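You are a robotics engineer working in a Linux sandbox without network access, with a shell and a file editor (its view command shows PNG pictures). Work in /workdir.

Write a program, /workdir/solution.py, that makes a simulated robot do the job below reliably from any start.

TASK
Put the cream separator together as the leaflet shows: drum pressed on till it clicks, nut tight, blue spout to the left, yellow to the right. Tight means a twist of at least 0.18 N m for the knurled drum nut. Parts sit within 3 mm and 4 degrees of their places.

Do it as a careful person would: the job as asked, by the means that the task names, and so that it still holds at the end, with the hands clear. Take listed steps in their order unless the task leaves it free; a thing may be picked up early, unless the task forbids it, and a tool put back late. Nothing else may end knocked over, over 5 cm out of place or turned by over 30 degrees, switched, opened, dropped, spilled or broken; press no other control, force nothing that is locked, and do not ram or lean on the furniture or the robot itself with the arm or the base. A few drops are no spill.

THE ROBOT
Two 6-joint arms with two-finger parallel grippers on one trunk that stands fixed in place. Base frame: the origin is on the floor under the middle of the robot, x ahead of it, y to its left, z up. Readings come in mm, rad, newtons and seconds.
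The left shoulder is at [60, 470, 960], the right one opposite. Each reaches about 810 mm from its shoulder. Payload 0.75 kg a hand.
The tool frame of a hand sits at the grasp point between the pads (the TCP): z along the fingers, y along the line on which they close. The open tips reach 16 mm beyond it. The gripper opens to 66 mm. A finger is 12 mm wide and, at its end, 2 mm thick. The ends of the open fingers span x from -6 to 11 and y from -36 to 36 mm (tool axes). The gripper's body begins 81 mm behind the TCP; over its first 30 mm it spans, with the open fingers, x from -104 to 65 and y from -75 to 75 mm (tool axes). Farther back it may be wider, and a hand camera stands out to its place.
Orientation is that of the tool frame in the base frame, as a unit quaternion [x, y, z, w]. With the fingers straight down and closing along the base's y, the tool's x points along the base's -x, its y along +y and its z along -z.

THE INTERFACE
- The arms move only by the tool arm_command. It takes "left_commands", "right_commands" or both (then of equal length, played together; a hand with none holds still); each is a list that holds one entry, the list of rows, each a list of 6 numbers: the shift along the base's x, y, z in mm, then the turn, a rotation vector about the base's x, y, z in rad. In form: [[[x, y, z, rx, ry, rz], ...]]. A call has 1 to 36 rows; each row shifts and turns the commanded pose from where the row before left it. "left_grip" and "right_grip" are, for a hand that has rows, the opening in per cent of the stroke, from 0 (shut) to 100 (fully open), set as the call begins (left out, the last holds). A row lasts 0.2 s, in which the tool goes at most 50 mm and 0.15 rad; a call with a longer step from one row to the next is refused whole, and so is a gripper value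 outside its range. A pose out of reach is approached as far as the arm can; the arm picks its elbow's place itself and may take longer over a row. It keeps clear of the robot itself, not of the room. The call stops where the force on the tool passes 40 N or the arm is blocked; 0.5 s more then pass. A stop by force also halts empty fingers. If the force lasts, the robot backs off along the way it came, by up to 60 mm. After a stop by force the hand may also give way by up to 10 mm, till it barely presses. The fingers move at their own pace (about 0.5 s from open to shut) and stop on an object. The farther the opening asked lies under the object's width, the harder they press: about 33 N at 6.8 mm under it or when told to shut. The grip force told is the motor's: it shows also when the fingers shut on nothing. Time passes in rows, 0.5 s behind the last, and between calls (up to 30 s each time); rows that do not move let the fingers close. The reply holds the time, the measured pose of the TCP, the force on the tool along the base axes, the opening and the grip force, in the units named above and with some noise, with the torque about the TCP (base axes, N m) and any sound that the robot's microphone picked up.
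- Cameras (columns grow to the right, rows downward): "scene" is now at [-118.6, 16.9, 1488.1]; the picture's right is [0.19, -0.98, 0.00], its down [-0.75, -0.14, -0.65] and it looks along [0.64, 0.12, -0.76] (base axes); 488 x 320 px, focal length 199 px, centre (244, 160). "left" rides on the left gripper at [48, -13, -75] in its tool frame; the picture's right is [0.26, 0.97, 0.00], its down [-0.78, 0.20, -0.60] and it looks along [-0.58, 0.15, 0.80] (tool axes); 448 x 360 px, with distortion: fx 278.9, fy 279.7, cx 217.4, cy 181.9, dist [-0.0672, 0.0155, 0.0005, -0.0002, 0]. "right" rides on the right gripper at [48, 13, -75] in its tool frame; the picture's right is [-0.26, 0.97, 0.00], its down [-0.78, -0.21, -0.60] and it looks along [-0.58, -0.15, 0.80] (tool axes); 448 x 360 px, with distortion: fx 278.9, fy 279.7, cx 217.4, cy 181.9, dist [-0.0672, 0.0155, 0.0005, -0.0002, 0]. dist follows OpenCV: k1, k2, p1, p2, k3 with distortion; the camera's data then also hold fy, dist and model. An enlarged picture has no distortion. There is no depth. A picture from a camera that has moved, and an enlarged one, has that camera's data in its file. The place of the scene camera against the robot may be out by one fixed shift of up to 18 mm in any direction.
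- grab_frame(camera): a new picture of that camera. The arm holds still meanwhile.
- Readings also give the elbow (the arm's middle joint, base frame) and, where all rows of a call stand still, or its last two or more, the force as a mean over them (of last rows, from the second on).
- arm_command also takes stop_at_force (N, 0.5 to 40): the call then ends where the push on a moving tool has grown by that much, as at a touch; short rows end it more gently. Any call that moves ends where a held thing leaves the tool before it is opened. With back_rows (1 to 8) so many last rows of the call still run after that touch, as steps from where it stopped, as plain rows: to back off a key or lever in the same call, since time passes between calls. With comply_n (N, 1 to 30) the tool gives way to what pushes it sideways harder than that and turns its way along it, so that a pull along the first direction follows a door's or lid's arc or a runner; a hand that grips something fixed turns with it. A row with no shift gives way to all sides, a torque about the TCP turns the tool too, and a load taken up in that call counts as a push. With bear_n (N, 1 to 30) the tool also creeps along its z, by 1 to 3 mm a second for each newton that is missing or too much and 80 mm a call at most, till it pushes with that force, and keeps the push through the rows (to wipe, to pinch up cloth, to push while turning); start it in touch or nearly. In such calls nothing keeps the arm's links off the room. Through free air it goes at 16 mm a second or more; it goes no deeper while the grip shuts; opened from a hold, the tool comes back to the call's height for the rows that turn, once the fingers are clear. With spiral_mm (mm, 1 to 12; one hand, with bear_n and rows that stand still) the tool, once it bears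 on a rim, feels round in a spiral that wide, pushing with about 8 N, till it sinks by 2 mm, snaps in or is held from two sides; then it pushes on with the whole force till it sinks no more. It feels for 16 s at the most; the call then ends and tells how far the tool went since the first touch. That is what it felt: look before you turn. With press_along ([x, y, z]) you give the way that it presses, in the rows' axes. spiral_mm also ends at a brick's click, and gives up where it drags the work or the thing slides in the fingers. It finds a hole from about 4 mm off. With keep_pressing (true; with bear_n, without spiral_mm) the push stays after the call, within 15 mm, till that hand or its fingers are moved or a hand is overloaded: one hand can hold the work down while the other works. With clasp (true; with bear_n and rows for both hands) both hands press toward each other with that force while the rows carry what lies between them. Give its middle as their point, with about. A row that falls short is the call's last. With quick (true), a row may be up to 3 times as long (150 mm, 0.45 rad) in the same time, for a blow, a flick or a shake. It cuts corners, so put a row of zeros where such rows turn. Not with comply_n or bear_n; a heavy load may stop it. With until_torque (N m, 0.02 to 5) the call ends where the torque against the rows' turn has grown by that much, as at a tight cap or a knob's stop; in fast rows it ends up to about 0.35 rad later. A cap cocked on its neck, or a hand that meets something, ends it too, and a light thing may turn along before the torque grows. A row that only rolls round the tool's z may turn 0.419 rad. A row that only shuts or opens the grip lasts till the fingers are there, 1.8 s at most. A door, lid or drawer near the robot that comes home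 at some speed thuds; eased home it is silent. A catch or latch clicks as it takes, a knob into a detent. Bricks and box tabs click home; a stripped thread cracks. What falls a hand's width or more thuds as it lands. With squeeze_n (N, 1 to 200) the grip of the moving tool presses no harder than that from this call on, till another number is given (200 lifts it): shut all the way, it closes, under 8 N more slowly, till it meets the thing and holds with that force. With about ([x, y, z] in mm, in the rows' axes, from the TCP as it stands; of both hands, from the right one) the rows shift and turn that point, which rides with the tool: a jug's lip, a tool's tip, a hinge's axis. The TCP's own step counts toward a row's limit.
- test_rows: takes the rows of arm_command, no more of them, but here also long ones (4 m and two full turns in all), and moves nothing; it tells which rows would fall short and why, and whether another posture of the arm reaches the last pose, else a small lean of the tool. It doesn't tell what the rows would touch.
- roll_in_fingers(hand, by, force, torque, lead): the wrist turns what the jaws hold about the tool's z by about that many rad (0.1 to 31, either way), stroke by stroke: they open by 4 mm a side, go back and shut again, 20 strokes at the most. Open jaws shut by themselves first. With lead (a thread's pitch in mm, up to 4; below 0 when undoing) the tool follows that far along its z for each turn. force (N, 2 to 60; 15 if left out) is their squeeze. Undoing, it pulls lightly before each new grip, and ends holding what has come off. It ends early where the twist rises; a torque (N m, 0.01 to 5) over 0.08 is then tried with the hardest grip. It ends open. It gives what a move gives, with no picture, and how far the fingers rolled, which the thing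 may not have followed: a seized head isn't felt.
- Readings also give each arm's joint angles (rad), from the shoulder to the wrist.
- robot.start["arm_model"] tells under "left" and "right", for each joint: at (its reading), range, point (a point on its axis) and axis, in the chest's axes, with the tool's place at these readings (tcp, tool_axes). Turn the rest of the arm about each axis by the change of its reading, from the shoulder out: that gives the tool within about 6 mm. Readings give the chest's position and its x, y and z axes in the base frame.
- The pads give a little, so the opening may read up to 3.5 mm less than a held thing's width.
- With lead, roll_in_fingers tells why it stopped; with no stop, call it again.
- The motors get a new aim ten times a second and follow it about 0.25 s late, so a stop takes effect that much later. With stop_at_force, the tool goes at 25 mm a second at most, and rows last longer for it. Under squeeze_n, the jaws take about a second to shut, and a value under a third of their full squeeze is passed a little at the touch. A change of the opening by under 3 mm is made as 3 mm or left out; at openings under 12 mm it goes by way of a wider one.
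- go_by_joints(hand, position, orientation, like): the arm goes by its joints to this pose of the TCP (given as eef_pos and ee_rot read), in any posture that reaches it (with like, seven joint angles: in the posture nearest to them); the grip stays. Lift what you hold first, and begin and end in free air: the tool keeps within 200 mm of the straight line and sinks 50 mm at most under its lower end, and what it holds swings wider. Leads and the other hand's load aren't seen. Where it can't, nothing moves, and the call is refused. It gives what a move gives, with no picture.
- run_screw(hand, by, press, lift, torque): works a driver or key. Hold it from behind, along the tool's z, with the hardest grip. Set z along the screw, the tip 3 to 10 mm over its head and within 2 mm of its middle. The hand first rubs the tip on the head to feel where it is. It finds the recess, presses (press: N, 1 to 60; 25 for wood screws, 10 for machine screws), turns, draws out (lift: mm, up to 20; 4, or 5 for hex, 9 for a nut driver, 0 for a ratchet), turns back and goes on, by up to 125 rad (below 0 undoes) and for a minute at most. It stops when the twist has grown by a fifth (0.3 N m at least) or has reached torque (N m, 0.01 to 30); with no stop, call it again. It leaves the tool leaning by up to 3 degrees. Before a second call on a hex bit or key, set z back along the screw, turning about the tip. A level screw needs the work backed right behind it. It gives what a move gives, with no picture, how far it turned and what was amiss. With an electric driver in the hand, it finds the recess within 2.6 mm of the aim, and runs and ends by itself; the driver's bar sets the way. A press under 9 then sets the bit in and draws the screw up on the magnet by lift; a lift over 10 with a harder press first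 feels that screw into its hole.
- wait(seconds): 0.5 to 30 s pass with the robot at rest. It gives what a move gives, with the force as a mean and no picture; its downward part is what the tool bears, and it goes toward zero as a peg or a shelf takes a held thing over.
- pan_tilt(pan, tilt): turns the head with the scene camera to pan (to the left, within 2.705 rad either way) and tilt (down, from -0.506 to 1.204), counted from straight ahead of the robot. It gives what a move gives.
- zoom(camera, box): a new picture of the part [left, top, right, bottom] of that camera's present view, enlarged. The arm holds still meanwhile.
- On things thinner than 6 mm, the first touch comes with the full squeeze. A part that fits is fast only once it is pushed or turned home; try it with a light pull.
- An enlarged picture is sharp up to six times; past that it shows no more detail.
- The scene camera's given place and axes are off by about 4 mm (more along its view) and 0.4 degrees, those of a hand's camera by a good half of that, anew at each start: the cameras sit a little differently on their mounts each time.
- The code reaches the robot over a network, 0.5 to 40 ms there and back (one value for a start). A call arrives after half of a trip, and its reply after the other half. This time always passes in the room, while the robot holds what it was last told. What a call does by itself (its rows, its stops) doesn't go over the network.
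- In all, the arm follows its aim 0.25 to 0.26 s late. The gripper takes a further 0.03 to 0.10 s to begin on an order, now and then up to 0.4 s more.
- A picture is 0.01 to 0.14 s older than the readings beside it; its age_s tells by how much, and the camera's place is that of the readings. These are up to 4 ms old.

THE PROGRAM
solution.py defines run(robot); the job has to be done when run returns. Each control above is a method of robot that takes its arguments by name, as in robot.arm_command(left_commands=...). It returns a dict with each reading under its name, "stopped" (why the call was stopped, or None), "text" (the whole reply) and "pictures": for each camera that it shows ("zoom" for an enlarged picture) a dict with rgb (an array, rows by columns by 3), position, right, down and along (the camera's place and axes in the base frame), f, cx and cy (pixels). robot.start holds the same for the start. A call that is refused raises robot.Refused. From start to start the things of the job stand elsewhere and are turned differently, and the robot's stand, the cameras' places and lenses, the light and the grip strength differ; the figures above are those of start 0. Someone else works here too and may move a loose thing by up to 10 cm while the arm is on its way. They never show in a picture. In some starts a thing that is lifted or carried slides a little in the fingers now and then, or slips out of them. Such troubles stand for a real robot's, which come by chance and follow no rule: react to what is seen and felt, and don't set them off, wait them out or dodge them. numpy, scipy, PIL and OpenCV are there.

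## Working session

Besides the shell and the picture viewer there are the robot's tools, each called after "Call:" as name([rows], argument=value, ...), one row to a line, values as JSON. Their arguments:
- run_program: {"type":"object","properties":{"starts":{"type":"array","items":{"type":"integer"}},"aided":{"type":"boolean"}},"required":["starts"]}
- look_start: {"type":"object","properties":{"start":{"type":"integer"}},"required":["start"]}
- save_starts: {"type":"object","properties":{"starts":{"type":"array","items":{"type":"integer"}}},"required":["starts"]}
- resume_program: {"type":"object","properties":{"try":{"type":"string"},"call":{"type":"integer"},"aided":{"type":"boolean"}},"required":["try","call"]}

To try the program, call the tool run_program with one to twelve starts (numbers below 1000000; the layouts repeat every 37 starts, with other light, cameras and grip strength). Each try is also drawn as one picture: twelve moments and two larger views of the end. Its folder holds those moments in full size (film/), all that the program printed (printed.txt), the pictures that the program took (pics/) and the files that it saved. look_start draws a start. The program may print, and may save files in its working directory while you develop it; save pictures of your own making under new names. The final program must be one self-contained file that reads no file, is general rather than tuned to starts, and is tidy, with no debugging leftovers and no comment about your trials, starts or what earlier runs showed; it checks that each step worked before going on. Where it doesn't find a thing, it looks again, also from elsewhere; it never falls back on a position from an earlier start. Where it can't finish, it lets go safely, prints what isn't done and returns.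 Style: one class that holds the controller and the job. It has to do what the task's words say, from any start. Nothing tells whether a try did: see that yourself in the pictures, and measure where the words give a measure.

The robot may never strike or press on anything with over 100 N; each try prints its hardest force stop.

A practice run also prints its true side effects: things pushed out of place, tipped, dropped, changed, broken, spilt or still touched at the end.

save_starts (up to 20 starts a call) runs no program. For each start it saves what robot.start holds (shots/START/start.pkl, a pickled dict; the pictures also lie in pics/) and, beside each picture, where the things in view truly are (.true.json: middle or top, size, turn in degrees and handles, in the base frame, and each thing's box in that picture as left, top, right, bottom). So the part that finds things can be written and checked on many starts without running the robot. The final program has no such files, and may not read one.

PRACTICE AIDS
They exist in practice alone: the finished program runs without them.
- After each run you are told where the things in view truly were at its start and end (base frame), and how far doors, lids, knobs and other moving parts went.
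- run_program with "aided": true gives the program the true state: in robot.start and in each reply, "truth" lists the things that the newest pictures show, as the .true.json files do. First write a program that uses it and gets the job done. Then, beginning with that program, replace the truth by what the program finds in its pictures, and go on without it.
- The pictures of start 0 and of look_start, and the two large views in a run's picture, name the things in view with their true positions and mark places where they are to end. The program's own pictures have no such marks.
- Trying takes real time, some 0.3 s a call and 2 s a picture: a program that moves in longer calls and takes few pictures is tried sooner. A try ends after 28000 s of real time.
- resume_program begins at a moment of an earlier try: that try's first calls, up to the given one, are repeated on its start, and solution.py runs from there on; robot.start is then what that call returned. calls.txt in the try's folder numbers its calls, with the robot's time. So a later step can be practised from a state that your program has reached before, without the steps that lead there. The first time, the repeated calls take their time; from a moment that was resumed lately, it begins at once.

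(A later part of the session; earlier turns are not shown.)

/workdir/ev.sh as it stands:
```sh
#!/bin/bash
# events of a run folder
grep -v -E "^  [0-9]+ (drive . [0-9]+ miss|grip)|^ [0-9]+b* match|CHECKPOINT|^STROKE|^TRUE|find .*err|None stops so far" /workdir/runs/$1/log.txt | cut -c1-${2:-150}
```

```bash
cd /workdir; pkill -f "sleep 120"; pkill -f "mem.log"; paste - - - < /tmp/mem.log | awk '{print $1,$4,$8,$9}' | head -60 | tr '\n' ';'; echo; grep -E "grip|TRANSFER|SETTLE" runs/042_start47/log.txt | head; for s in 65 66 67; do echo "=== $s"; ./ev.sh 041_start$s 150; done
```

```text
08:57:57 406 3577 1;08:59:58 2252 1731 41;09:01:58 1956 2028 41;09:03:58 2011 1972 41;09:05:58 1806 2178 41;09:07:58 1790 2193 41;09:09:58 1798 2186 41;09:11:58 1806 2178 41;09:13:58 1780 2204 41;09:15:58 1781 2203 41;09:17:58 1783 2201 41;09:19:58 1788 2196 41;09:21:58 1792 2192 41;09:23:58 1803 2181 41;09:25:58 1817 2167 41;09:27:58 1789 2195 41;09:29:58 1950 2034 41;09:31:58 2124 1860 41;09:33:58 1940 2044 37;09:35:58 1637 2347 30;09:37:58 937 3046 14;09:39:58 781 3202 9;09:41:58 583 3401 5;09:43:58 573 3411 5;09:45:58 579 3405 5;09:47:58 589 3395 5;09:49:58 609 3375 5;09:51:58 607 3376 5;09:53:58 428 3556 1;09:55:58 479 3504 5;09:57:58 456 3528 5;09:59:58 446 3537 5;10:01:58 450 3534 5;10:03:58 444 3540 5;10:05:58 444 3539 5;10:07:58 445 3539 5;10:09:58 446 3538 5;10:11:58 445 3539 5;10:13:58 445 3538 5;10:15:58 444 3540 5;10:17:58 443 3540 5;10:19:58 442 3541 5;10:21:58 443 3541 5;10:23:58 443 3541 5;10:25:58 443 3541 5;10:27:58 556 3428 5;10:29:58 550 3433 1;10:31:58 415 3568 1;10:33:58 377 3607 1;10:35:58 359 3624 1;10:37:58 351 3633 1;10:39:59 355 3629 1;10:41:59 355 3629 1;10:43:59 355 3628 1;10:45:59 356 3628 1;10:47:59 356 3628 1;10:49:59 354 3629 1;10:51:59 355 3629 1;10:53:59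 355 3628 1;10:55:59 356 3628 1;
  769 grip l 57 -> 56.7 f0.0
  777 grip l 0 -> 40.9 f32.9
  781 grip r 66 -> 65.9 f0.2
  798 grip l 57 -> 43.3 f0.2
  799 grip l 0 -> 40.9 f32.5
  801 grip l 57 -> 56.9 f0.1
TRANSFER float True [2.43 0.17 0.28 0.  ]
  816 grip r 57 -> 56.9 f0.0
  824 grip l 66 -> 65.9 f0.0
  826 grip r 0 -> 41.4 f33.2
=== 65
 10 find leaflet 6.0 2s (232.0 -314.8 -7.3 tilt 30.3 1.3 yaw 3.4) 
PLAN stopper left w44 tilt 50->50 final False cost 16.7 4.9s
PLAN drum right w14 tilt 30->30 final True cost 0.7 0.0s
   !69 arm_command None heard: snap
 69 PRESS True
TRANSFER drum True [0.11 0.33 0.03 0.  ]
PLAN cone right w22 tilt 24->30 final True cost 1.4 0.1s
TRANSFER cone True [0.48 0.4  0.44 0.  ]
PLAN cover right w35 tilt 31->30 final True cost 1.5 0.1s
TRANSFER cover True [0.22 0.47 0.23 0.  ]
PLAN nut right w29 tilt 30->30 final True cost 1.1 0.0s
TRANSFER nut True [0.26 0.34 0.49 0.  ]
HEADING 0.0
PLAN stopper left w44 tilt 45->45 final False cost 15.3 1.7s
PLAN blue spout right w3 tilt 0->0 final False cost 9.1 0.7s
TRANSFER blue spout True 
PLAN blue spout right w3 tilt 30->30 final True cost 1.0 0.0s
TRANSFER blue spout True [0.28 0.07 0.15 0.39]
PLAN yellow spout right w50 tilt 30->30 final True cost 1.7 0.1s
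TRANSFER yellow spout True [0.37 0.22 0.15 0.28]
PLAN chamber right w3 tilt 30->30 final True cost 0.5 0.1s
TRANSFER chamber True [0.43 0.27 0.25 0.  ]
PLAN float left w43 tilt 0->0 final False cost 8.6 0.3s
TRANSFER float True 
PLAN float right w43 tilt 30->30 final True cost 0.6 0.1s
TRANSFER float True [0.39 0.19 0.23 0.  ]
PLAN bowl left w4 tilt 0->0 final False cost 8.7 0.4s
TRANSFER bowl True 
PLAN bowl right w4 tilt 30->30 final True cost 0.7 0.1s
TRANSFER bowl True [0.1  0.09 0.04 0.  ]
PLAN stopper left w44 tilt 40->40 final False cost 15.1 2.0s
TRANSFER stopper True 
PLAN stopper right w44 tilt 55->55 final True cost 2.6 0.3s
 1002 PRESS True
 1029 SETTLE False
 1040 SETTLE False
 1079 SETTLE False
TRANSFER stopper True [0.89 0.3  1.8  0.  ]
PLAN stopper right w44 tilt 58->60 final True cost 2.2 0.4s
 1153 PRESS True
TRANSFER stopper True [0.2  0.16 0.5  0.  ]
INSPECT ['blue spout', 'yellow spout']
EST blu[ 0.6 -1. ]163.8 yel[-0.3 -1.9]-15.5 cha[-0.5 -0.5] flo[-0.4  0.8] bow[-1.1  1. ] sto[-1.5  0.7]90.0
TRU blu[12. -2.]163/886 yel[-9.  0.]-15/912 cha[0. 0.]-51/943 flo[-2.  0.]-85/949 bow[-1.  1.]-161/1000 sto[-1.  1.]-90/1018 motor [565.0, -75.0] -90.
PLAN blue spout left w19 tilt 41->41 final True cost 2.6 0.1s
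TRANSFER blue spout True [0.24 0.27 0.44 0.25]
INSPECT ['bowl', 'stopper']
EST blu[-0.2 -0.1]179.6 yel[-0.9 -0.7]0.8 cha[-1.5  0.5] flo[-1.6  1.9] bow[-2.4  1.9] sto[-2.2  1.6]105.9
TRU blu[0. 1.]180/886 yel[0. 0.]1/912 cha[-1.  1.]-35/943 flo[-3.  1.]-68/949 bow[-2.  2.]-145/1000 sto[-2.  2.]-74/1018 motor [565.0, -75.0] -90.0
PLAN bowl right w4 tilt 37->38 final True cost 0.7 0.1s
TRANSFER bowl True [1.51 0.6  0.04 0.  ]
INSPECT []
EST blu[-0.2 -0.1]179.6 yel[-0.3 -0.3]0.7 cha[-0.3  1.1] flo[0.  1.9] bow[-0.8  1.4] sto[-0.5  1.1]106.5
TRU blu[0. 1.]180/886 yel[1. 0.]1/912 cha[0. 1.]-35/943 flo[-1.  1.]-68/949 bow[0. 2.]-144/1000 sto[0. 2.]-74/1018 motor [565.0, -75.0] -90.0
END calls 1309 real 3241s sim 1342s cpu 110s {'grab_frame': (122, 63), 'zoom': (531, 242), 'arm_command': (636, 2763), 'pan_tilt': (1, 1), 'wait': (19
=== 66
 10 find leaflet 5.2 8s (228.3 -240.5 -7.3 tilt 30.0 -4.3 yaw -8.4) 
PLAN stopper left w44 tilt 35->35 final False cost 10.8 1.9s
PLAN drum right w14 tilt 8->8 final True cost 0.1 0.1s
   !75 arm_command None heard: snap
 75 PRESS True
TRANSFER drum True [0.27 0.32 0.14 0.  ]
PLAN cone right w22 tilt 15->15 final True cost 0.2 0.0s
TRANSFER cone True [0.39 0.22 0.58 0.  ]
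PLAN cover right w35 tilt 8->8 final True cost 0.4 0.0s
TRANSFER cover True [0.44 0.52 0.11 0.  ]
PLAN nut right w29 tilt 8->8 final True cost 0.2 0.0s
TRANSFER nut True [0.26 0.39 0.27 0.  ]
HEADING 0.1
PLAN stopper left w44 tilt 35->35 final False cost 10.5 1.5s
PLAN blue spout right w3 tilt 0->0 final True cost 0.6 0.0s
TRANSFER blue spout True [0.4  0.22 0.11 0.02]
PLAN yellow spout right w3 tilt 0->0 final True cost 1.0 0.1s
TRANSFER yellow spout True [0.55 0.31 0.26 0.05]
PLAN chamber right w3 tilt 15->15 final True cost 0.1 0.0s
TRANSFER chamber True [0.27 0.87 0.07 0.  ]
PLAN float left w43 tilt 45->45 final True cost 2.2 0.1s
TRANSFER float True [0.52 0.08 0.25 0.  ]
PLAN bowl left w4 tilt 45->45 final True cost 2.1 0.1s
   !658 arm_command stopped in row 6 (left hand): the held thing left the tool; the commanded pose is now the measured one stopped in row 6 (left hand
  658 drive l 32 FAILED miss [42.1 246.6 -82.8|-0.2 1.0 -43.3] F [ 0  0 -4] w0.0 
 658 TRAVEL False
 658 BRING False
TRANSFER bowl False 
 671 ASTRAY ['bowl'] []
 678 ASTRAY ['bowl'] []
PLAN bowl left w4 tilt 45->45 final True cost 2.2 0.1s
TRANSFER bowl True [0.74 0.16 0.02 0.  ]
PLAN stopper left w44 tilt 65->65 final True cost 6.9 0.3s
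 738 APPROACH False
TRANSFER stopper False [206.38 216.53   0.21   0.  ]
PLAN stopper left w44 tilt 69->70 final True cost 8.1 0.4s
 768 SETTLE False
 773 SETTLE False
 778 SETTLE False
 783 ALIGN False
 783 INSERT False
 786 PUT_BACK None
TRANSFER stopper False 
 797 ASTRAY ['stopper'] []
 805 ASTRAY ['stopper'] []
PLAN stopper None
PLAN stopper None
END calls 814 real 1999s sim 947s cpu 90s {'arm_command': (377, 1662), 'grab_frame': (65, 31), 'pan_tilt': (1, 1), 'zoom': (358, 154), 'wait': (13, 12
=== 67
 10 find leaflet 7.3 6s (206.8 -235.8 -6.7 tilt 29.4 -6.8 yaw -14.1) 
PLAN stopper left w44 tilt 55->55 final False cost 15.4 3.2s
PLAN drum right w14 tilt 17->8 final True cost 0.2 0.1s
   !64 arm_command None heard: snap
 64 PRESS True
TRANSFER drum True [0.21 0.2  0.39 0.  ]
PLAN cone right w22 tilt 15->15 final True cost 0.2 0.0s
TRANSFER cone True [0.23 0.05 0.79 0.  ]
PLAN cover right w35 tilt 15->15 final True cost 0.3 0.0s
TRANSFER cover True [0.56 0.48 0.3  0.  ]
PLAN nut right w29 tilt 15->15 final True cost 0.2 0.0s
TRANSFER nut True [0.47 0.18 0.75 0.  ]
HEADING 0.3
PLAN stopper left w44 tilt 55->55 final False cost 15.4 1.9s
PLAN blue spout right w3 tilt 0->0 final True cost 0.7 0.1s
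 551 APPROACH False
TRANSFER blue spout False 
 557 ASTRAY ['blue spout'] []
 564 ASTRAY ['blue spout'] []
PLAN blue spout right w3 tilt 0->0 final True cost 0.9 0.0s
TRANSFER blue spout True [0.29 0.15 0.49 0.35]
PLAN yellow spout right w50 tilt 15->15 final True cost 0.6 0.1s
TRANSFER yellow spout True [0.15 0.46 0.51 0.08]
PLAN chamber right w3 tilt 15->15 final True cost 0.1 0.1s
TRANSFER chamber True [0.09 0.42 0.48 0.  ]
PLAN float left w43 tilt 52->52 final True cost 10.4 0.1s
TRANSFER float True [0.7  0.17 0.2  0.  ]
PLAN bowl left w4 tilt 7->8 final False cost 8.2 0.4s
 776 APPROACH False
TRANSFER bowl False 
 782 ASTRAY ['bowl'] []
 789 ASTRAY ['bowl'] []
PLAN bowl left w4 tilt 7->8 final False cost 8.5 0.4s
 795 APPROACH False
TRANSFER bowl False 
 801 ASTRAY ['bowl'] []
 808 ASTRAY ['bowl'] []
PLAN bowl left w4 tilt 30->30 final False cost 9.5 0.3s
 814 APPROACH False
TRANSFER bowl False 
 820 ASTRAY ['bowl'] []
 827 ASTRAY ['bowl'] []
PLAN bowl left w4 tilt 15->15 final False cost 8.8 0.3s
 833 APPROACH False
TRANSFER bowl False 
 839 ASTRAY ['bowl'] []
 846 ASTRAY ['bowl'] []
PLAN bowl left w4 tilt 30->30 final False cost 9.1 0.3s
 852 APPROACH False
TRANSFER bowl False 
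 858 ASTRAY ['bowl'] []
 865 ASTRAY ['bowl'] []
PLAN bowl left w4 tilt 22->23 final False cost 8.8 0.3s
 871 APPROACH False
TRANSFER bowl False 
 877 ASTRAY ['bowl'] []
 884 ASTRAY ['bowl'] []
PLAN bowl left w4 tilt 30->30 final False cost 9.1 0.3s
 890 APPROACH False
TRANSFER bowl False 
 896 ASTRAY ['bowl'] []
 903 ASTRAY ['bowl'] []
PLAN bowl left w4 tilt 22->23 final False cost 9.9 0.3s
 909 APPROACH False
TRANSFER bowl False 
 915 ASTRAY ['bowl'] []
 922 ASTRAY ['bowl'] []
PLAN bowl left w4 tilt 7->8 final False cost 9.4 0.3s
 928 APPROACH False
TRANSFER bowl False 
 934 ASTRAY ['bowl'] []
 941 ASTRAY ['bowl'] []
PLAN bowl left w4 tilt 15->15 final False cost 10.3 0.3s
 947 APPROACH False
TRANSFER bowl False 
END calls 948 real 2490s sim 1133s cpu 89s {'zoom': (387, 155), 'arm_command': (450, 2120), 'grab_frame': (90, 45), 'wait': (20, 29), 'pan_tilt': (1, 
```

```bash
cd /workdir && awk '/PLAN float/{f=1} f' runs/041_start67/log.txt | head -58 | cut -c1-220
```

```text
PLAN float left w43 tilt 52->52 final True cost 10.4 0.1s
CHECKPOINT flo719 call 720
  721 drive r 3 miss [-1.3 0.5 1.0|-0.2 -0.3 -0.1] F [3 0 2] w26.5 
  722 grip l 57 -> 57.0 f0.0
  724 drive l 3 miss [0.6 1.1 -0.6|-0.3 0.7 0.8] F [-1  1  2] w57.0 
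 0725 match float q0.97 L:flo97/269 (-103.1 370.2 0.5 tilt 0.1 0.1) err[-1.1  1.2  1.1] tt0
  726 drive l 4 miss [-0.6 -0.6 0.7|-0.1 0.4 0.7] F [ 5 -6 -3] w57.0 
 0727 match float q0.94 L:flo94/282 (-102.9 370.2 0.5 tilt 0.1 0.1) err[-0.9  1.2  1. ] tt0
  728 drive l 3 miss [-0.0 -0.0 -0.8|0.1 0.3 0.2] F [ 4 -5 -4] w57.0 
 0729 match float q0.93 L:flo93/288 (-102.9 370.3 0.5 tilt 0.1 0.1) err[-0.9  1.3  1. ] tt0
  730 grip l 0 -> 41.0 f26.0
  731 drive l 2 miss [0.2 -0.3 -0.6|-0.1 -0.0 0.2] F [ 5 -6 -4] w41.0 
 0732 match float q0.86 L:flo86/208 (-104.1 370.6 15.5 tilt 0.1 -0.1) err[-0.1  1.6  1.1] tt0
  733 drive l 19 miss [-0.1 1.1 -0.6|0.1 -0.3 0.3] F [-7 10  0] w41.0 
  734 grip r 66 -> 66.0 f0.1
  735 drive r 3 miss [-0.8 -0.4 1.8|-0.0 -0.8 -0.1] F [-6 -2 -2] w66.0 
  736 drive l 1 miss [1.2 0.6 3.6|0.0 -0.3 0.2] F [ 4 -4  0] w41.0 
  737 drive l 1 miss [-0.1 -0.4 -0.7|-0.1 0.1 -0.1] F [  8 -10   1] w41.0 
 0742 match float q0.66 S: L:cha20,flo56/200 R:flo75/139 S:sto34 R:boa32,yel25,flo78/65 (-1.0 -1.1 192.2 tilt -0.2 0.0) err[ 0.9 -0.1  0.8] tt0
  743 drive l 1 miss [-0.6 -0.8 -3.3|0.3 -0.2 0.0] F [-8 10 -1] w41.0 
  744 drive l 1 miss [-1.4 -0.7 -3.9|0.3 0.4 -0.1] F [ 5 -8 -1] w41.0 
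  745 drive l 1 miss [-0.4 -0.5 -1.9|0.1 0.0 -0.2] F [ 3 -4 -2] w41.0 
 0750 match float q0.65 S: L:flo55/202 R:flo78/137 S:sto35 R:boa30,yel24,flo69/63 (-0.4 0.1 191.2 tilt -0.2 -0.1) err[ 0.5  0.1 -0.3] tt0
  751 drive l 1 miss [0.2 -0.2 -3.9|0.1 0.0 0.2] F [ 5 -7  5] w41.0 {'push': 2, 'learn': False}
 0756 match float q0.77 S: L:flo61/56 R:flo86/93 S: R:boa31,yel16,flo79/45 (0.3 0.2 180.0 tilt -0.2 -0.1) err[ 1.3  0.1 -0.5] tt0
  757 drive l 1 miss [-0.3 0.2 2.1|0.1 -0.0 -0.1] F [ 4 -6 -1] w41.0 {'learn': False}
  758 grip l 57 -> 57.0 f0.0
 0763 match float q0.82 S: L:flo67/77 R:flo91/127 S: R:boa28,yel20,flo81/59 (-0.2 -0.6 179.8 tilt 0.2 0.0) err[0.8 0.4 0.4] tt0
TRANSFER float True [0.7  0.17 0.2  0.  ]
TRUE float [ -1.   -1.  179.5] yaw -85.0 tilt 0 foot [180. 203.] motor [516.0, -125.0, 820.0] -90.0
PLAN bowl left w4 tilt 7->8 final False cost 8.2 0.4s
CHECKPOINT bow769 call 770
  771 drive r 3 miss [0.6 -0.3 0.4|0.1 0.0 -0.1] F [ 3 -1  3] w66.0 
  772 grip l 30 -> 41.2 f25.2
  773 drive l 16 miss [-0.4 0.3 0.3|-0.2 0.4 -0.1] F [-8  4 -1] w41.0 
 0774 match bowl q0.57 L:bow57/163 (96.2 287.8 0.0 tilt 0.4 -0.1) err[-2.5  0.7  0. ] tt0
  775 drive l 5 miss [5.1 9.3 3.1|-0.0 -0.7 0.8] F [2 0 3] w41.0 
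 0776 match bowl q0.10 L:boa0,bow10/132 (96.2 287.8 0.0 tilt 0.4 -0.1) err[  9.5 -17.3 -16. ] tt20
 0776b match bowl q0.16 L:boa0,bow16/112 (96.2 287.8 0.0 tilt 0.4 -0.1) err[  9.5 -17.3 -16. ] tt20
 776 APPROACH False
TRANSFER bowl False 
TRUE bowl [ 87. 305.  16.] yaw 171.0 tilt 20 foot [-19. 134.] motor [516.0, -125.0, 820.0] -90.0
 782 ASTRAY ['bowl'] []
  783 drive l 3 miss [-0.8 -1.9 -3.3|-0.3 -0.0 -0.2] F [ 3 -1  2] w41.0 
 789 ASTRAY ['bowl'] []
 789 find bowl 8.8 1s (81.0 323.7 -0.1 tilt 0.1 -0.0) err[-1.9  0.6 -0.1] tt0
PLAN bowl left w4 tilt 7->8 final False cost 8.5 0.4s
CHECKPOINT bow789 call 790
  791 grip l 30 -> 41.0 f25.4
  792 drive l 3 miss [-1.0 -0.3 -0.1|0.1 0.1 -0.0] F [-7  5 -1] w41.0 
 0793 match bowl q0.56 L:bow56/221 (80.5 324.6 -0.0 tilt 0.3 -0.1) err[-2.3  1.5 -0. ] tt0
  794 drive l 4 miss [-1.6 -6.6 3.0|-0.6 -0.6 -0.6] F [ 0 -1  2] w41.0 
 0795 match bowl q0.11 L:boa32,bow11/178 (80.4 324.7 0.0 tilt 0.2 -0.2) err[ 12.6  12.6 -16. ] tt19
 0795b match bowl q0.17 L:boa29,bow17/162 (80.4 324.7 0.0 tilt 0.2 -0.2) err[ 12.6  12.6 -16. ] tt19
 795 APPROACH False
TRANSFER bowl False 
TRUE bowl [ 68. 312.  16.] yaw 176.0 tilt 19 foot [-24. 139.] motor [516.0, -125.0, 820.0] -90.0
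 801 ASTRAY ['bowl'] []
```

```bash
cd /workdir && awk '/PLAN stopper left w44 tilt 65/{f=1} f' runs/041_start66/log.txt | head -90 | cut -c1-200
```

```text
PLAN stopper left w44 tilt 65->65 final True cost 6.9 0.3s
CHECKPOINT sto733 call 734
  735 drive r 3 miss [1.4 -0.2 -0.1|-0.3 -0.2 0.1] F [ 4 -1  3] w66.0 
  736 grip l 64 -> 63.8 f0.0
  737 drive l 19 miss [1.9 -0.4 5.9|-0.5 -0.8 -0.4] F [-7  2  2] w63.8 
 0738 match stopper q0.47/0.16 L:boa14,sto47/25,sto16/68,yel49 (119.0 175.8 -8.1 tilt -0.1 -0.0 yaw 15.6) err[ 8.9  2.8 -8. ] tt0
 0738b match stopper q0.93/0.34 L:sto93/27,sto34/70,yel49 (109.5 175.7 -8.0 tilt 0.2 -0.1 yaw 15.2) err[-0.3  2.6 -7.9] tt0
 738 APPROACH False
TRANSFER stopper False [206.38 216.53   0.21   0.  ]
TRUE stopper [110.  173.   -0.1] yaw 16.0 tilt 0 foot [  0. 104.] motor [466.0, -76.0, 820.0] -90.0
PLAN stopper left w44 tilt 69->70 final True cost 8.1 0.4s
CHECKPOINT sto744 call 745
  746 drive l 3 miss [1.5 -2.3 4.5|-0.3 -0.9 -0.4] F [ 2 -1  2] w63.8 
 0747 match stopper q0.99/0.06 L:sto99/22,sto6/54 (109.8 174.5 -8.2 tilt 0.3 -0.7 yaw 13.5) err[ 0.1  0.9 -8.1] tt0
 0747b match stopper q0.99/0.16 L:sto99/21,sto16/54 (109.8 174.7 -8.3 tilt 0.3 -0.7 yaw 13.5) err[ 0.1  1.  -8.2] tt0
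  748 drive l 4 miss [1.9 1.0 1.9|-0.6 -0.5 -0.5] F [-7  3  1] w63.8 
 0749 match stopper q0.96/0.73 L:sto96/33,sto73/61,yel48 (110.0 173.2 -1.0 tilt 0.5 -0.4 yaw 17.1) err[ 0.4 -0.2 -0.9] tt0
  750 drive l 3 miss [1.6 -0.9 1.6|-0.1 -0.6 -0.6] F [ 9 -3 -4] w63.8 
 0751 match stopper q0.93/0.81 L:sto93/29,sto81/73 (109.2 173.9 -1.0 tilt 0.7 -1.2 yaw 16.5) err[-0.2 -0.2 -0.9] tt0
  752 drive l 1 miss [0.7 0.6 0.3|-0.2 0.1 0.1] F [-1  1 -3] w63.8 
  753 drive l 1 miss [0.4 0.7 -0.0|-0.1 0.1 -0.2] F [-1  1 -1] w63.8 
  754 drive l 1 miss [0.8 -0.2 0.4|-0.2 0.1 0.1] F [ 7 -1 -4] w63.8 
  755 grip l 0 -> 44.2 f26.9
  756 drive l 2 miss [0.8 -1.1 0.5|-0.4 -0.2 0.1] F [ 7 -3 -3] w44.2 
 0757 match stopper q0.93/0.87 L:sto93/31,sto87/52 (110.5 173.2 13.6 tilt 1.1 -1.3 yaw 16.7) err[-0.4 -0.1 -1.3] tt1
  758 drive l 32 miss [-3.9 -0.3 3.3|-0.7 0.0 -0.2] F [-6 10 -2] w43.2 
  759 drive r 3 miss [0.8 -1.7 1.0|-0.2 -0.2 -0.1] F [-5 -3 -2] w66.0 
  760 drive l 2 miss [-1.4 -0.7 2.7|-0.4 -0.2 -0.0] F [1 0 1] w43.2 
  761 drive l 1 miss [-1.4 -0.4 2.0|-0.3 -0.1 0.1] F [-3  3 -1] w43.2 
  762 drive l 1 miss [-1.3 -0.4 1.8|-0.3 -0.1 0.1] F [ 0 -1  2] w43.2 
  763 drive l 1 miss [-0.2 -0.2 1.0|-0.3 -0.1 0.1] F [-1  2  2] w43.2 
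 0768 match stopper q0.73/0.34 S: L:sto89/31,sto62/55 R:sto72/110,sto5/37 S: R:sto64/50,sto0/13 (4.0 0.0 231.5 tilt -1.5 0.2 yaw 90.0) err[ 1.6  0.2 -0.4] tt2
 0768b match stopper q0.52/0.45 S: L:sto85/31,sto75/51 R:sto36/110,sto9/36 S: R:sto67/50,sto29/13 (3.8 -0.0 231.4 tilt -1.4 0.3 yaw 82.9) err[ 1.5  0.2 -0.5] tt2
 0768bb match stopper q0.70/0.67 S: L:sto89/29,sto83/56 R:sto67/112,sto51/38 S: R:sto64/50,sto44/14 (4.1 -0.1 231.6 tilt -1.9 0.1 yaw 80.3) err[ 1.4  0.  -0.4] tt2
 768 SETTLE False
 0773 match stopper q0.74/0.71 S: L:sto92/30,sto86/54 R:sto73/110,sto56/35 S: R:sto65/48,sto48/13 (4.2 0.2 231.2 tilt -1.6 0.0 yaw 79.9) err[ 1.8  0.2 -0.7] tt2
 773 SETTLE False
 0778 match stopper q0.75/0.75 S: L:sto92/30,sto87/54 R:sto74/110,sto64/35 S: R:sto66/48,sto50/13 (4.4 0.4 231.0 tilt -1.5 -0.0 yaw 79.6) err[2.  0.3 0.1] tt2
 778 SETTLE False
 0783 match stopper q0.75/0.73 S: L:sto95/30,sto86/55 R:sto75/110,sto60/37 S: R:sto61/48,sto52/13 (4.4 0.6 230.8 tilt -1.5 -0.1 yaw 79.4) err[ 1.   0.5 -0.1] tt2
 783 ALIGN False
 783 INSERT False
  784 drive l 32 miss [2.1 1.4 0.0|-0.0 -0.4 0.0] F [-6  3  2] w43.2 
  785 drive l 2 miss [1.1 2.4 -1.5|0.1 -0.5 0.1] F [-4  2  6] w43.2 {'push': 3, 'learn': False}
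  786 drive l 1 miss [0.4 -0.7 1.4|-0.3 -0.3 -0.1] F [-2  1  0] w43.2 {'learn': False}
 786 PUT_BACK None
  787 grip l 64 -> 64.2 f0.0
  788 drive l 6 miss [0.9 -1.3 -0.4|-0.7 -0.3 -0.1] F [ 7 -3 -3] w64.2 
 0791 match stopper q0.04/0.06 S:sto5/53,sto1/30 L:sto4/25,sto10/46 R: (113.5 174.4 -0.5 tilt -0.2 -0.8 yaw 16.7) err[-52.7 -37.4  50.6] tt93
 0791b match stopper q0.11/0.08 S:sto15/53,sto4/30 L:sto2/27,sto11/46 R: (113.5 174.4 -0.5 tilt -0.2 -0.8 yaw 16.7) err[-52.7 -37.4  50.6] tt93
TRANSFER stopper False 
TRUE stopper [166.  211.  -51.1] yaw -72.0 tilt 93 foot [-12.  13.] motor [466.0, -76.0, 820.0] -90.0
 797 ASTRAY ['stopper'] []
  798 drive l 3 miss [-0.7 0.0 -0.5|0.1 -0.8 -0.2] F [3 0 2] w64.2 
  799 drive r 3 miss [0.6 0.0 -0.2|0.1 0.1 0.3] F [3 0 2] w66.0 
 805 ASTRAY ['stopper'] []
 805 find stopper 2.5 6s (120.9 196.0 -0.2 tilt 71.6 18.1 yaw 108.2) err[ 4.3  1.2 -3.8] tt93
PLAN stopper None
  812 drive l 3 miss [0.7 0.1 -0.7|-0.2 -0.4 0.2] F [-4  7 -2] w64.2 
 0813 match motor q0.85 L:mot85/68 (0.0 0.0 0.0 tilt 0.0 -0.0) err[ 0.  -0.   0.2] tt0
 813 find stopper 1.7 5s (120.9 195.3 -1.3 tilt 71.0 19.0 yaw 109.0) err[ 4.2  1.3 -2.6] tt93
  814 drive l 3 miss [-0.9 -0.7 0.3|0.3 -0.3 -0.1] F [ 2 -1  2] w64.2 
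PLAN stopper None
END calls 814 real 1999s sim 947s cpu 90s {'arm_command': (377, 1662), 'grab_frame': (65, 31), 'pan_tilt': (1, 1), 'zoom': (358, 154), 'wait': (13, 12)}
```

```bash
cd /workdir && awk '/PLAN stopper right w44 tilt 55/{f=1} f' runs/041_start65/log.txt | head -130 | sed -e 's/ S:.* (/ (/' | cut -c1-150; for s in 50 52 55 60 63 64 69; do echo "=== $s"; ./ev.sh 041_start$s 150 | grep -v -E "^PLAN|TRANSFER.*True|snap|PRESS True|leaflet|HEADING|INSPECT \[\]|^EST"; done
```

```text
PLAN stopper right w44 tilt 55->55 final True cost 2.6 0.3s
CHECKPOINT sto939 call 940
  941 drive l 3 miss [-2.2 -2.7 -3.9|-0.3 -0.3 -0.7] F [ 3 -1  2] w64.2 
  942 drive r 12 miss [-0.8 -0.6 2.8|0.3 0.3 -0.1] F [1 1 2] w65.9 
 0943 match stopper q0.92/0.68 R:sto92/28,sto68/78 (-192.3 -27.6 -0.3 tilt -0.2 0.3 yaw 39.7) err[-1.5 -0.4 -0.2] tt0
  944 drive r 5 miss [-0.2 -0.5 -0.2|0.1 0.3 -0.4] F [ 3  8 -2] w65.9 
 0945 match stopper q0.94/0.48 R:sto94/31,sto48/84 (-192.6 -27.2 -0.3 tilt -0.3 0.3 yaw 39.7) err[-1.9  0.1 -0.2] tt0
 0945b match stopper q0.88/0.74 R:sto88/31,sto74/82 (-194.5 -25.0 -1.2 tilt 1.6 -2.1 yaw 36.4) err[-2.   0.1 -1.2] tt0
  946 drive r 3 miss [0.2 -0.4 -0.1|-0.0 0.0 0.1] F [ 3  8 -3] w65.9 
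 0947 match stopper q0.94/0.80 R:sto94/31,sto80/78 (-194.3 -23.7 -1.3 tilt 1.8 -2.7 yaw 39.3) err[-1.6  0.9 -1.3] tt0
  948 drive r 1 miss [-0.3 0.3 0.2|0.3 0.1 -0.3] F [ 3  8 -3] w65.9 
  949 grip r 0 -> 42.9 f30.9
  950 drive r 2 miss [-0.3 -0.4 -0.8|0.1 -0.1 -0.3] F [ 0  0 -2] w42.9 
 0951 match stopper q0.94/0.79 R:sto94/32,sto79/46 (-194.2 -23.5 12.7 tilt 2.1 -3.2 yaw 39.3) err[-1.3  1.7 -1.3] tt0
  952 drive r 28 miss [-1.2 -1.0 3.6|-0.3 -0.1 -0.3] F [-7 -7 -4] w42.9 
  953 drive l 3 miss [-2.5 0.6 -0.1|0.1 -0.0 0.2] F [-7  5 -2] w64.2 
  954 drive r 2 miss [-0.5 -0.2 0.4|-0.1 0.0 0.1] F [ 8 10  3] w42.9 
 0959 match stopper q0.63/0.80 (4.9 -1.7 233.3 tilt -2.8 0.1 yaw 90.2) err[ 1.3 -0.6  0.4] tt4
  960 drive r 1 miss [-0.8 -0.0 1.3|0.1 -0.0 -0.1] F [-7 -8 -4] w42.9 
  961 drive r 1 miss [-0.3 0.1 -0.4|-0.1 -0.2 0.0] F [ 0 -1  0] w42.9 
 0966 match stopper q0.69/0.82 (-1.6 -0.1 230.6 tilt -0.3 0.1 yaw 90.0) err[ 1.2 -1.  -0.3] tt1
  967 drive r 3 miss [-0.1 -0.1 9.9|0.3 -1.1 0.2] F [ 0  1 12] w42.9 {'push': 4, 'learn': False}
 0972 match stopper q0.79/0.83 (-3.0 0.8 218.6 tilt 0.2 -0.4 yaw 90.2) err[ 1.2 -0.5 -0.3] tt1
  973 drive r 2 miss [-0.4 -1.0 9.8|0.3 -0.6 -0.2] F [ 0  0 16] w42.9 {'push': 12, 'learn': False}
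 0978 match stopper q0.78/0.87 (-3.1 1.0 218.6 tilt 0.4 -0.4 yaw 89.9) err[ 1.2 -0.4 -0.3] tt0
  979 drive r 2 miss [-0.1 -1.8 7.0|0.4 -0.2 -0.4] F [ 2  2 20] w42.9 {'push': 18, 'learn': False}
 0984 match stopper q0.85/0.87 (-2.5 1.2 215.2 tilt 0.4 -0.5 yaw 89.7) err[ 0.9 -1.2 -0.7] tt0
  985 drive r 2 miss [0.3 -2.5 5.1|0.4 0.0 -0.7] F [-1  0 21] w42.9 {'push': 24, 'learn': False}
 0990 match stopper q0.87/0.89 (-2.3 1.1 213.7 tilt 0.4 -0.4 yaw 89.4) err[ 1.1 -0.3 -0.2] tt0
  991 drive r 2 miss [2.4 -4.4 1.2|-0.3 0.1 -0.8] F [ 4  4 27] w42.9 {'push': 30, 'learn': False}
 0996 match stopper q0.89/0.90 (-2.5 0.8 210.0 tilt 0.2 0.2 yaw 89.3) err[ 0.6 -0.   0.1] tt0
  997 drive r 2 miss [4.5 -6.4 1.6|-0.2 0.0 -0.9] F [ 4  2 27] w42.9 {'push': 36, 'learn': False}
 1002 match stopper q0.88/0.90 (-2.8 0.8 210.0 tilt -0.1 0.2 yaw 89.2) err[ 1.1 -0.   0.1] tt1
 1002 PRESS True
  1003 drive r 1 miss [1.9 -1.5 -0.4|-0.1 -0.3 -0.2] F [7 7 2] w42.9 {'learn': False}
  1004 drive r 1 miss [-2.1 2.1 0.7|-0.1 -0.1 0.0] F [-8 -7 -2] w42.9 
  1005 drive r 1 miss [-1.3 1.8 0.7|-0.1 0.1 0.3] F [4 7 1] w42.9 
  1006 drive r 1 miss [-1.0 1.7 0.7|0.0 0.0 0.2] F [4 5 0] w42.9 
  1007 drive r 1 miss [-0.6 1.7 0.6|0.1 -0.1 0.3] F [4 6 2] w42.9 
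  1008 drive r 1 miss [-0.5 1.1 0.9|0.1 -0.1 0.0] F [2 2 1] w42.9 
  1009 drive r 1 miss [-0.5 0.9 0.8|0.1 -0.1 0.0] F [4 7 1] w42.9 
 1014 match stopper q0.88/0.89 (-1.5 2.5 210.1 tilt -0.0 -0.2 yaw 90.1) err[0.5 0.3 0.2] tt1
  1015 drive r 1 miss [-1.0 0.7 1.0|0.2 -0.0 0.0] F [-5 -4 -2] w42.9 
  1016 drive r 1 miss [-0.9 0.5 0.7|0.2 -0.2 0.1] F [-4 -4 -1] w42.9 
  1017 drive r 1 miss [-0.6 0.7 0.6|0.1 0.1 0.1] F [-7 -6 -2] w42.9 
  1018 drive r 1 miss [-0.6 0.6 0.6|0.1 0.1 0.1] F [0 3 2] w42.9 
 1023 match stopper q0.88/0.89 (-0.6 2.0 210.3 tilt -0.1 -0.1 yaw 90.1) err[ 0.3 -0.1  0.4] tt1
  1024 drive r 1 miss [-2.4 3.6 1.3|0.2 -0.1 0.4] F [-7 -6 -1] w42.9 
  1025 drive r 1 miss [-1.9 3.4 1.2|0.2 -0.1 0.4] F [0 3 4] w42.9 
  1026 drive r 1 miss [-1.7 3.2 1.1|0.1 -0.5 0.4] F [0 3 4] w42.9 
  1027 drive r 1 miss [-1.2 2.3 1.5|0.2 -0.1 0.2] F [-7 -4 -2] w42.9 
  1028 drive r 1 miss [-1.3 2.3 1.3|0.3 -0.1 0.3] F [5 9 2] w42.9 
  1029 drive r 1 miss [-0.8 2.3 1.1|0.1 -0.6 0.2] F [2 7 8] w42.9 
 1029 SETTLE False
 1034 match stopper q0.88/0.91 (2.9 0.3 210.5 tilt 0.4 -0.1 yaw 90.2) err[ 0.2 -0.8 -0.4] tt0
  1035 drive r 1 miss [-1.4 2.7 1.1|0.7 -0.1 0.3] F [ 6 10  4] w42.9 
  1036 drive r 1 miss [-1.4 2.7 1.3|0.6 -0.1 0.4] F [-3  0  1] w42.9 
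  1037 drive r 1 miss [-1.3 2.7 1.3|0.6 -0.1 0.4] F [-5  1  2] w42.9 
  1038 drive r 1 miss [-1.2 2.9 1.3|0.3 0.0 0.2] F [-6 -1  0] w42.9 
  1039 drive r 1 miss [-1.9 2.0 1.3|0.3 0.1 -0.0] F [4 9 2] w42.9 
  1040 drive r 1 miss [-1.7 1.9 0.9|0.2 -0.1 0.2] F [ 4 10  3] w42.9 
 1040 SETTLE False
 1045 match stopper q0.79/0.90 (2.7 -0.9 210.7 tilt 0.4 -0.4 yaw 90.2) err[ 0.1 -0.3 -0.2] tt0
  1046 drive r 1 miss [-1.2 1.6 1.2|0.4 0.3 -0.0] F [ 5 10  3] w42.9 
  1047 drive r 1 miss [-0.8 1.3 1.5|0.3 -0.2 0.2] F [4 9 3] w42.9 
  1048 drive r 1 miss [-0.7 1.4 1.5|0.2 -0.1 0.1] F [-5  1  2] w42.9 
  1049 drive r 1 miss [-0.5 0.9 1.8|0.1 -0.2 0.1] F [0 5 4] w42.9 
  1050 drive r 1 miss [0.5 -1.4 -0.7|-0.2 0.0 -0.1] F [-1  4  4] w42.8 
  1051 drive r 1 miss [0.6 -1.4 -0.7|-0.1 0.1 -0.0] F [-2  2  1] w42.8 
 1056 match stopper q0.63/0.91 (3.4 -4.8 209.0 tilt 1.1 -0.1 yaw 89.9) err[0.4 0.1 0.1] tt1
  1057 drive r 1 miss [-2.0 0.7 -0.2|-0.2 0.0 0.2] F [ 6 11  5] w42.8 
  1058 drive r 1 miss [-1.9 0.8 0.0|-0.1 -0.1 0.3] F [-4  1  4] w42.8 
  1059 drive r 1 miss [-1.4 0.9 0.4|-0.1 0.0 -0.1] F [-8 -4  1] w42.8 
  1060 drive r 1 miss [-1.3 0.9 0.2|-0.2 0.1 0.1] F [1 5 2] w42.8 
  1061 drive r 1 miss [-1.1 0.9 0.2|-0.1 0.0 0.1] F [2 9 4] w42.8 
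  1062 drive r 1 miss [-1.0 0.8 0.0|-0.1 0.0 0.1] F [-4  2  4] w42.8 
 1067 match stopper q0.69/0.89 (4.0 -4.6 209.0 tilt 0.4 -0.0 yaw 90.1) err[0.3 0.3 0.1] tt1
  1068 drive r 1 miss [0.2 -0.2 0.2|-0.1 -0.4 0.1] F [-3  2  6] w42.8 
 1073 match stopper q0.67/0.89 (4.8 -4.9 208.4 tilt 0.7 -0.3 yaw 90.0) err[ 0.4 -0.2 -0.6] tt2
  1074 drive r 2 miss [5.0 -5.9 -0.2|0.3 0.0 -0.8] F [4 6 2] w42.8 
  1075 drive r 2 miss [4.7 -5.5 -0.3|-0.0 -0.1 -0.7] F [5 7 2] w42.8 
  1076 drive r 2 miss [4.2 -5.3 -0.2|-0.2 0.0 -0.4] F [2 4 1] w42.8 
  1077 drive r 1 miss [4.1 -5.3 -0.2|-0.2 0.0 -0.4] F [1 2 2] w42.8 
  1078 drive r 1 miss [3.4 -5.0 0.0|-0.4 0.0 -0.6] F [-1 -3 -1] w42.8 
  1079 drive r 1 miss [2.9 -4.7 -0.2|-0.5 -0.3 -0.6] F [6 6 4] w42.8 
 1079 SETTLE False
  1080 grip r 64 -> 63.8 f0.1
  1081 drive r 6 miss [4.2 -6.0 -8.6|-1.0 0.5 -0.6] F [6 8 2] w63.8 
 1086 match stopper q0.83/0.72 (1.4 -5.9 208.2 tilt 1.8 0.3 yaw 89.9) err[ 1.1 -0.7  0.3] tt1
TRANSFER stopper True [0.89 0.3  1.8  0.  ]
TRUE stopper [  2.   -5.  207.9] yaw -91.0 tilt 1 foot [208. 313.] motor [565.0, -75.0, 820.0] -90.0
PLAN stopper right w44 tilt 58->60 final True cost 2.2 0.4s
CHECKPOINT sto1092 call 1093
  1094 drive l 3 miss [-2.5 -3.5 -3.0|-0.3 0.2 -0.3] F [4 0 2] w64.2 
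  1095 drive r 3 miss [3.4 -2.7 -6.5|-0.9 0.6 -0.5] F [ 1  1 -3] w63.8 
 1096 match stopper q0.93/0.55 R:sto93/32,sto55/76 (1.3 -5.8 208.1 tilt 1.9 0.3 yaw 89.9) err[ 1.  -0.6  0.1] tt1
 1096b match stopper q0.96/0.75 R:sto96/32,sto75/76 (-3.0 -5.4 207.9 tilt 4.9 0.0 yaw 88.1) err[-0.6 -0.4 -0.2] tt1
  1097 drive r 4 miss [2.0 -3.8 -2.6|-0.5 0.2 -0.4] F [-6 -9 -3] w63.8 
 1098 match stopper q0.94/0.83 R:sto94/29,sto83/70 (-3.1 -5.2 208.0 tilt 4.9 0.1 yaw 88.5) err[-0.7 -0.1 -0.1] tt1
  1099 drive r 2 miss [0.6 -1.9 -0.6|-0.1 0.1 -0.2] F [-5 -4 -1] w63.8 
 1100 match stopper q0.95/0.85 R:sto95/29,sto85/68 (-3.5 -5.2 208.2 tilt 4.8 0.1 yaw 88.9) err[-1.1 -0.1  0.1] tt1
  1101 drive r 1 miss [0.5 -1.2 -4.2|-0.2 0.4 0.0] F [8 8 1] w63.8 
  1102 drive r 1 miss [0.7 -1.3 -0.6|-0.4 0.0 -0.1] F [-3 -6 -2] w63.8 
  1103 drive r 1 miss [-0.3 -0.4 1.9|0.3 0.0 -0.4] F [ 2  2 -1] w63.8 
  1104 drive r 1 miss [0.1 -0.6 1.6|-0.1 -0.2 -0.2] F [0 2 1] w63.8 
  1105 grip r 0 -> 42.9 f31.1
  1106 drive r 4 miss [0.4 0.8 -7.9|-0.2 0.8 -0.1] F [-8 -8 -6] w42.9 
 1107 match stopper q0.93/0.87 R:bow0,sto93/29,sto87/46 (-2.1 -4.9 228.6 tilt 4.0 0.1 yaw 88.9) err[-0.5  0.2 -0.5] tt1
  1108 drive r 9 miss [1.5 1.8 -9.3|-0.7 1.1 0.1] F [ 8  9 -1] w42.9 
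  1109 drive l 3 miss [0.8 2.4 -3.1|0.1 0.3 0.1] F [-6  5 -4] w64.2 
  1110 drive r 1 miss [1.0 1.8 -8.0|-0.6 1.0 0.1] F [8 8 0] w42.9 
  1111 drive r 2 miss [0.8 -0.1 -7.7|-0.4 0.5 -0.1] F [ 8  8 -1] w42.9 
  1112 drive r 2 miss [-0.0 0.3 -6.8|-0.5 0.5 -0.1] F [ 0  2 -7] w42.9 
  1113 drive r 1 miss [-0.2 0.2 -3.5|-0.2 0.3 -0.0] F [-1  1 -5] w42.9 
  1114 drive r 1 miss [0.2 -0.4 -2.2|-0.3 0.1 -0.1] F [ 1  2 -5] w42.9 
 1119 match stopper q0.55/0.85 (4.3 -6.0 229.4 tilt -1.8 0.2 yaw 90.0) err[ 0.7  0.2 -0.5] tt2
 1119b match stopper q0.58/0.85 (4.7 -6.4 230.0 tilt -1.9 0.3 yaw 90.6) err[ 1.  -0.2  0. ] tt2
  1120 drive r 1 miss [-2.3 -0.1 3.5|0.2 -0.5 -0.1] F [-8 -8 -6] w42.9 
  1121 drive r 1 miss [-0.6 -0.8 2.1|0.1 -0.3 -0.2] F [-7 -7 -5] w42.9 
  1122 drive r 1 miss [-0.1 -0.5 0.7|0.3 0.2 0.1] F [-7 -8 -5] w42.9 
 1127 match stopper q0.43/0.86 (-1.0 -5.2 231.7 tilt 0.9 -0.2 yaw 90.2) err[-0.2 -0.4 -0.2] tt0
 1127b match stopper q0.43/0.88 (-1.9 -5.0 231.6 tilt 1.5 -0.3 yaw 91.2) err[-0.5 -0.3 -0.3] tt0
  1128 drive r 1 miss [0.7 -0.0 -4.3|-0.3 0.3 0.2] F [ 4  3 -2] w42.9 
  1129 drive r 1 miss [0.7 -0.2 0.7|0.1 -0.1 0.0] F [ 0 -1 -6] w42.9 
  1130 drive r 1 miss [0.6 0.2 1.3|0.3 -0.1 0.1] F [ 6  6 -1] w42.9 
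 1135 match stopper q0.46/0.87 (2.7 -4.4 233.2 tilt -0.7 -0.3 yaw 90.2) err[ 0.1 -0.7 -0.7] tt2
 1135b match stopper q0.47/0.88 (3.1 -4.4 233.2 tilt -1.3 -0.2 yaw 90.3) err[-0.  -0.6 -0.7] tt2
  1136 drive r 1 miss [0.0 0.1 1.3|0.0 -0.3 0.1] F [-7 -8 -5] w42.9 
 1141 match stopper q0.47/0.86 (1.1 -4.8 233.0 tilt -0.3 -0.1 yaw 90.2) err[ 0.8 -0.9  0.1] tt1
 1141b match stopper q0.47/0.86 (1.1 -4.8 233.0 tilt -0.3 -0.2 yaw 90.9) err[ 0.8 -0.9  0.1] tt1
=== 50
TRU blu[0. 1.]180/886 yel[-2.  0.]-1/912 cha[-1.  0.]-128/943 flo[0. 0.]-157/949 bow[-1.  0.]27/1000 sto[-1.  0.]-90/1018 motor [515.0, -26.0] -90.0
END calls 927 real 2156s sim 987s cpu 82s {'zoom': (392, 154), 'arm_command': (449, 1820), 'pan_tilt': (1, 1), 'grab_frame': (71, 33), 'wait': (14, 14
=== 52
TRU blu[0. 1.]-180/886 yel[0. 0.]1/912 cha[1. 1.]101/943 flo[1. 1.]-162/949 bow[0. 0.]-45/1000 sto[0. 0.]90/1018 motor [515.0, -25.0] -90.0
END calls 933 real 2249s sim 1021s cpu 80s {'grab_frame': (77, 36), 'arm_command': (469, 1926), 'wait': (14, 15), 'pan_tilt': (1, 1), 'zoom': (372, 14
=== 55
   !311 arm_command stopped in row 6 (right hand): the held thing left the tool; the commanded pose is now the measured one stopped in row 6 (right ha
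  311 drive r 16 FAILED miss [2.6 8.1 11.2|1.3 -0.9 52.1] F [2 1 0] w0.0 {'push': 0, 'learn': False}
 620 APPROACH False
TRANSFER yellow spout False 
 626 ASTRAY ['yellow spout'] []
 633 ASTRAY ['yellow spout'] []
TRU blu[0. 0.]-180/886 yel[0. 1.]0/912 cha[1. 1.]-92/943 flo[1. 1.]-101/949 bow[1. 1.]54/1000 sto[0. 1.]90/1018 motor [515.0, -25.0] -90.0
END calls 926 real 2310s sim 1013s cpu 77s {'wait': (14, 12), 'zoom': (383, 140), 'pan_tilt': (1, 1), 'arm_command': (461, 2004), 'grab_frame': (67, 2
=== 60
TRU blu[ 1. -1.]178/886 yel[-1. -1.]-1/912 cha[-1.  1.]-110/943 flo[-1.  0.]-53/949 bow[-1.  1.]-143/1000 sto[-1.  0.]90/1018 motor [515.0, -24.0] -90
END calls 906 real 2204s sim 989s cpu 76s {'zoom': (360, 130), 'grab_frame': (89, 41), 'wait': (13, 11), 'arm_command': (443, 1897), 'pan_tilt': (1, 1
=== 63
TRU blu[-1.  1.]180/886 yel[-2.  1.]0/912 cha[-2.  0.]-110/943 flo[-1. -1.]-165/949 bow[-1. -1.]161/1000 sto[-1. -1.]90/1018 motor [516.0, -25.0] -90.
END calls 869 real 2306s sim 996s cpu 76s {'wait': (13, 11), 'arm_command': (421, 1988), 'grab_frame': (93, 46), 'pan_tilt': (1, 1), 'zoom': (341, 140
=== 64
TRU blu[-1.  1.]-180/886 yel[0. 0.]1/912 cha[-1. -1.]-60/943 flo[ 0. -1.]-148/949 bow[0. 1.]-60/1000 sto[-1.  0.]-90/1018 motor [515.0, -25.0] -89.0
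END calls 904 real 2296s sim 1003s cpu 75s {'pan_tilt': (1, 1), 'arm_command': (463, 1998), 'zoom': (361, 141), 'grab_frame': (66, 29), 'wait': (13, 1
=== 69
 89 TAKE False
TRANSFER cone False 
 102 ASTRAY ['cone'] []
 109 ASTRAY ['cone'] []
 837 ALIGN False
 837 INSERT False
 840 PUT_BACK None
TRANSFER stopper False 
TRU blu[1. 0.]178/886 yel[0. 0.]0/912 cha[0. 0.]-28/943 flo[ 1. -1.]37/949 bow[0. 0.]-93/1000 sto[0. 0.]91/1018 motor [515.0, 27.0] -90.0
END calls 940 real 2400s sim 1103s cpu 85s {'grab_frame': (110, 54), 'wait': (16, 17), 'arm_command': (441, 2057), 'pan_tilt': (1, 1), 'zoom': (372, 1
```

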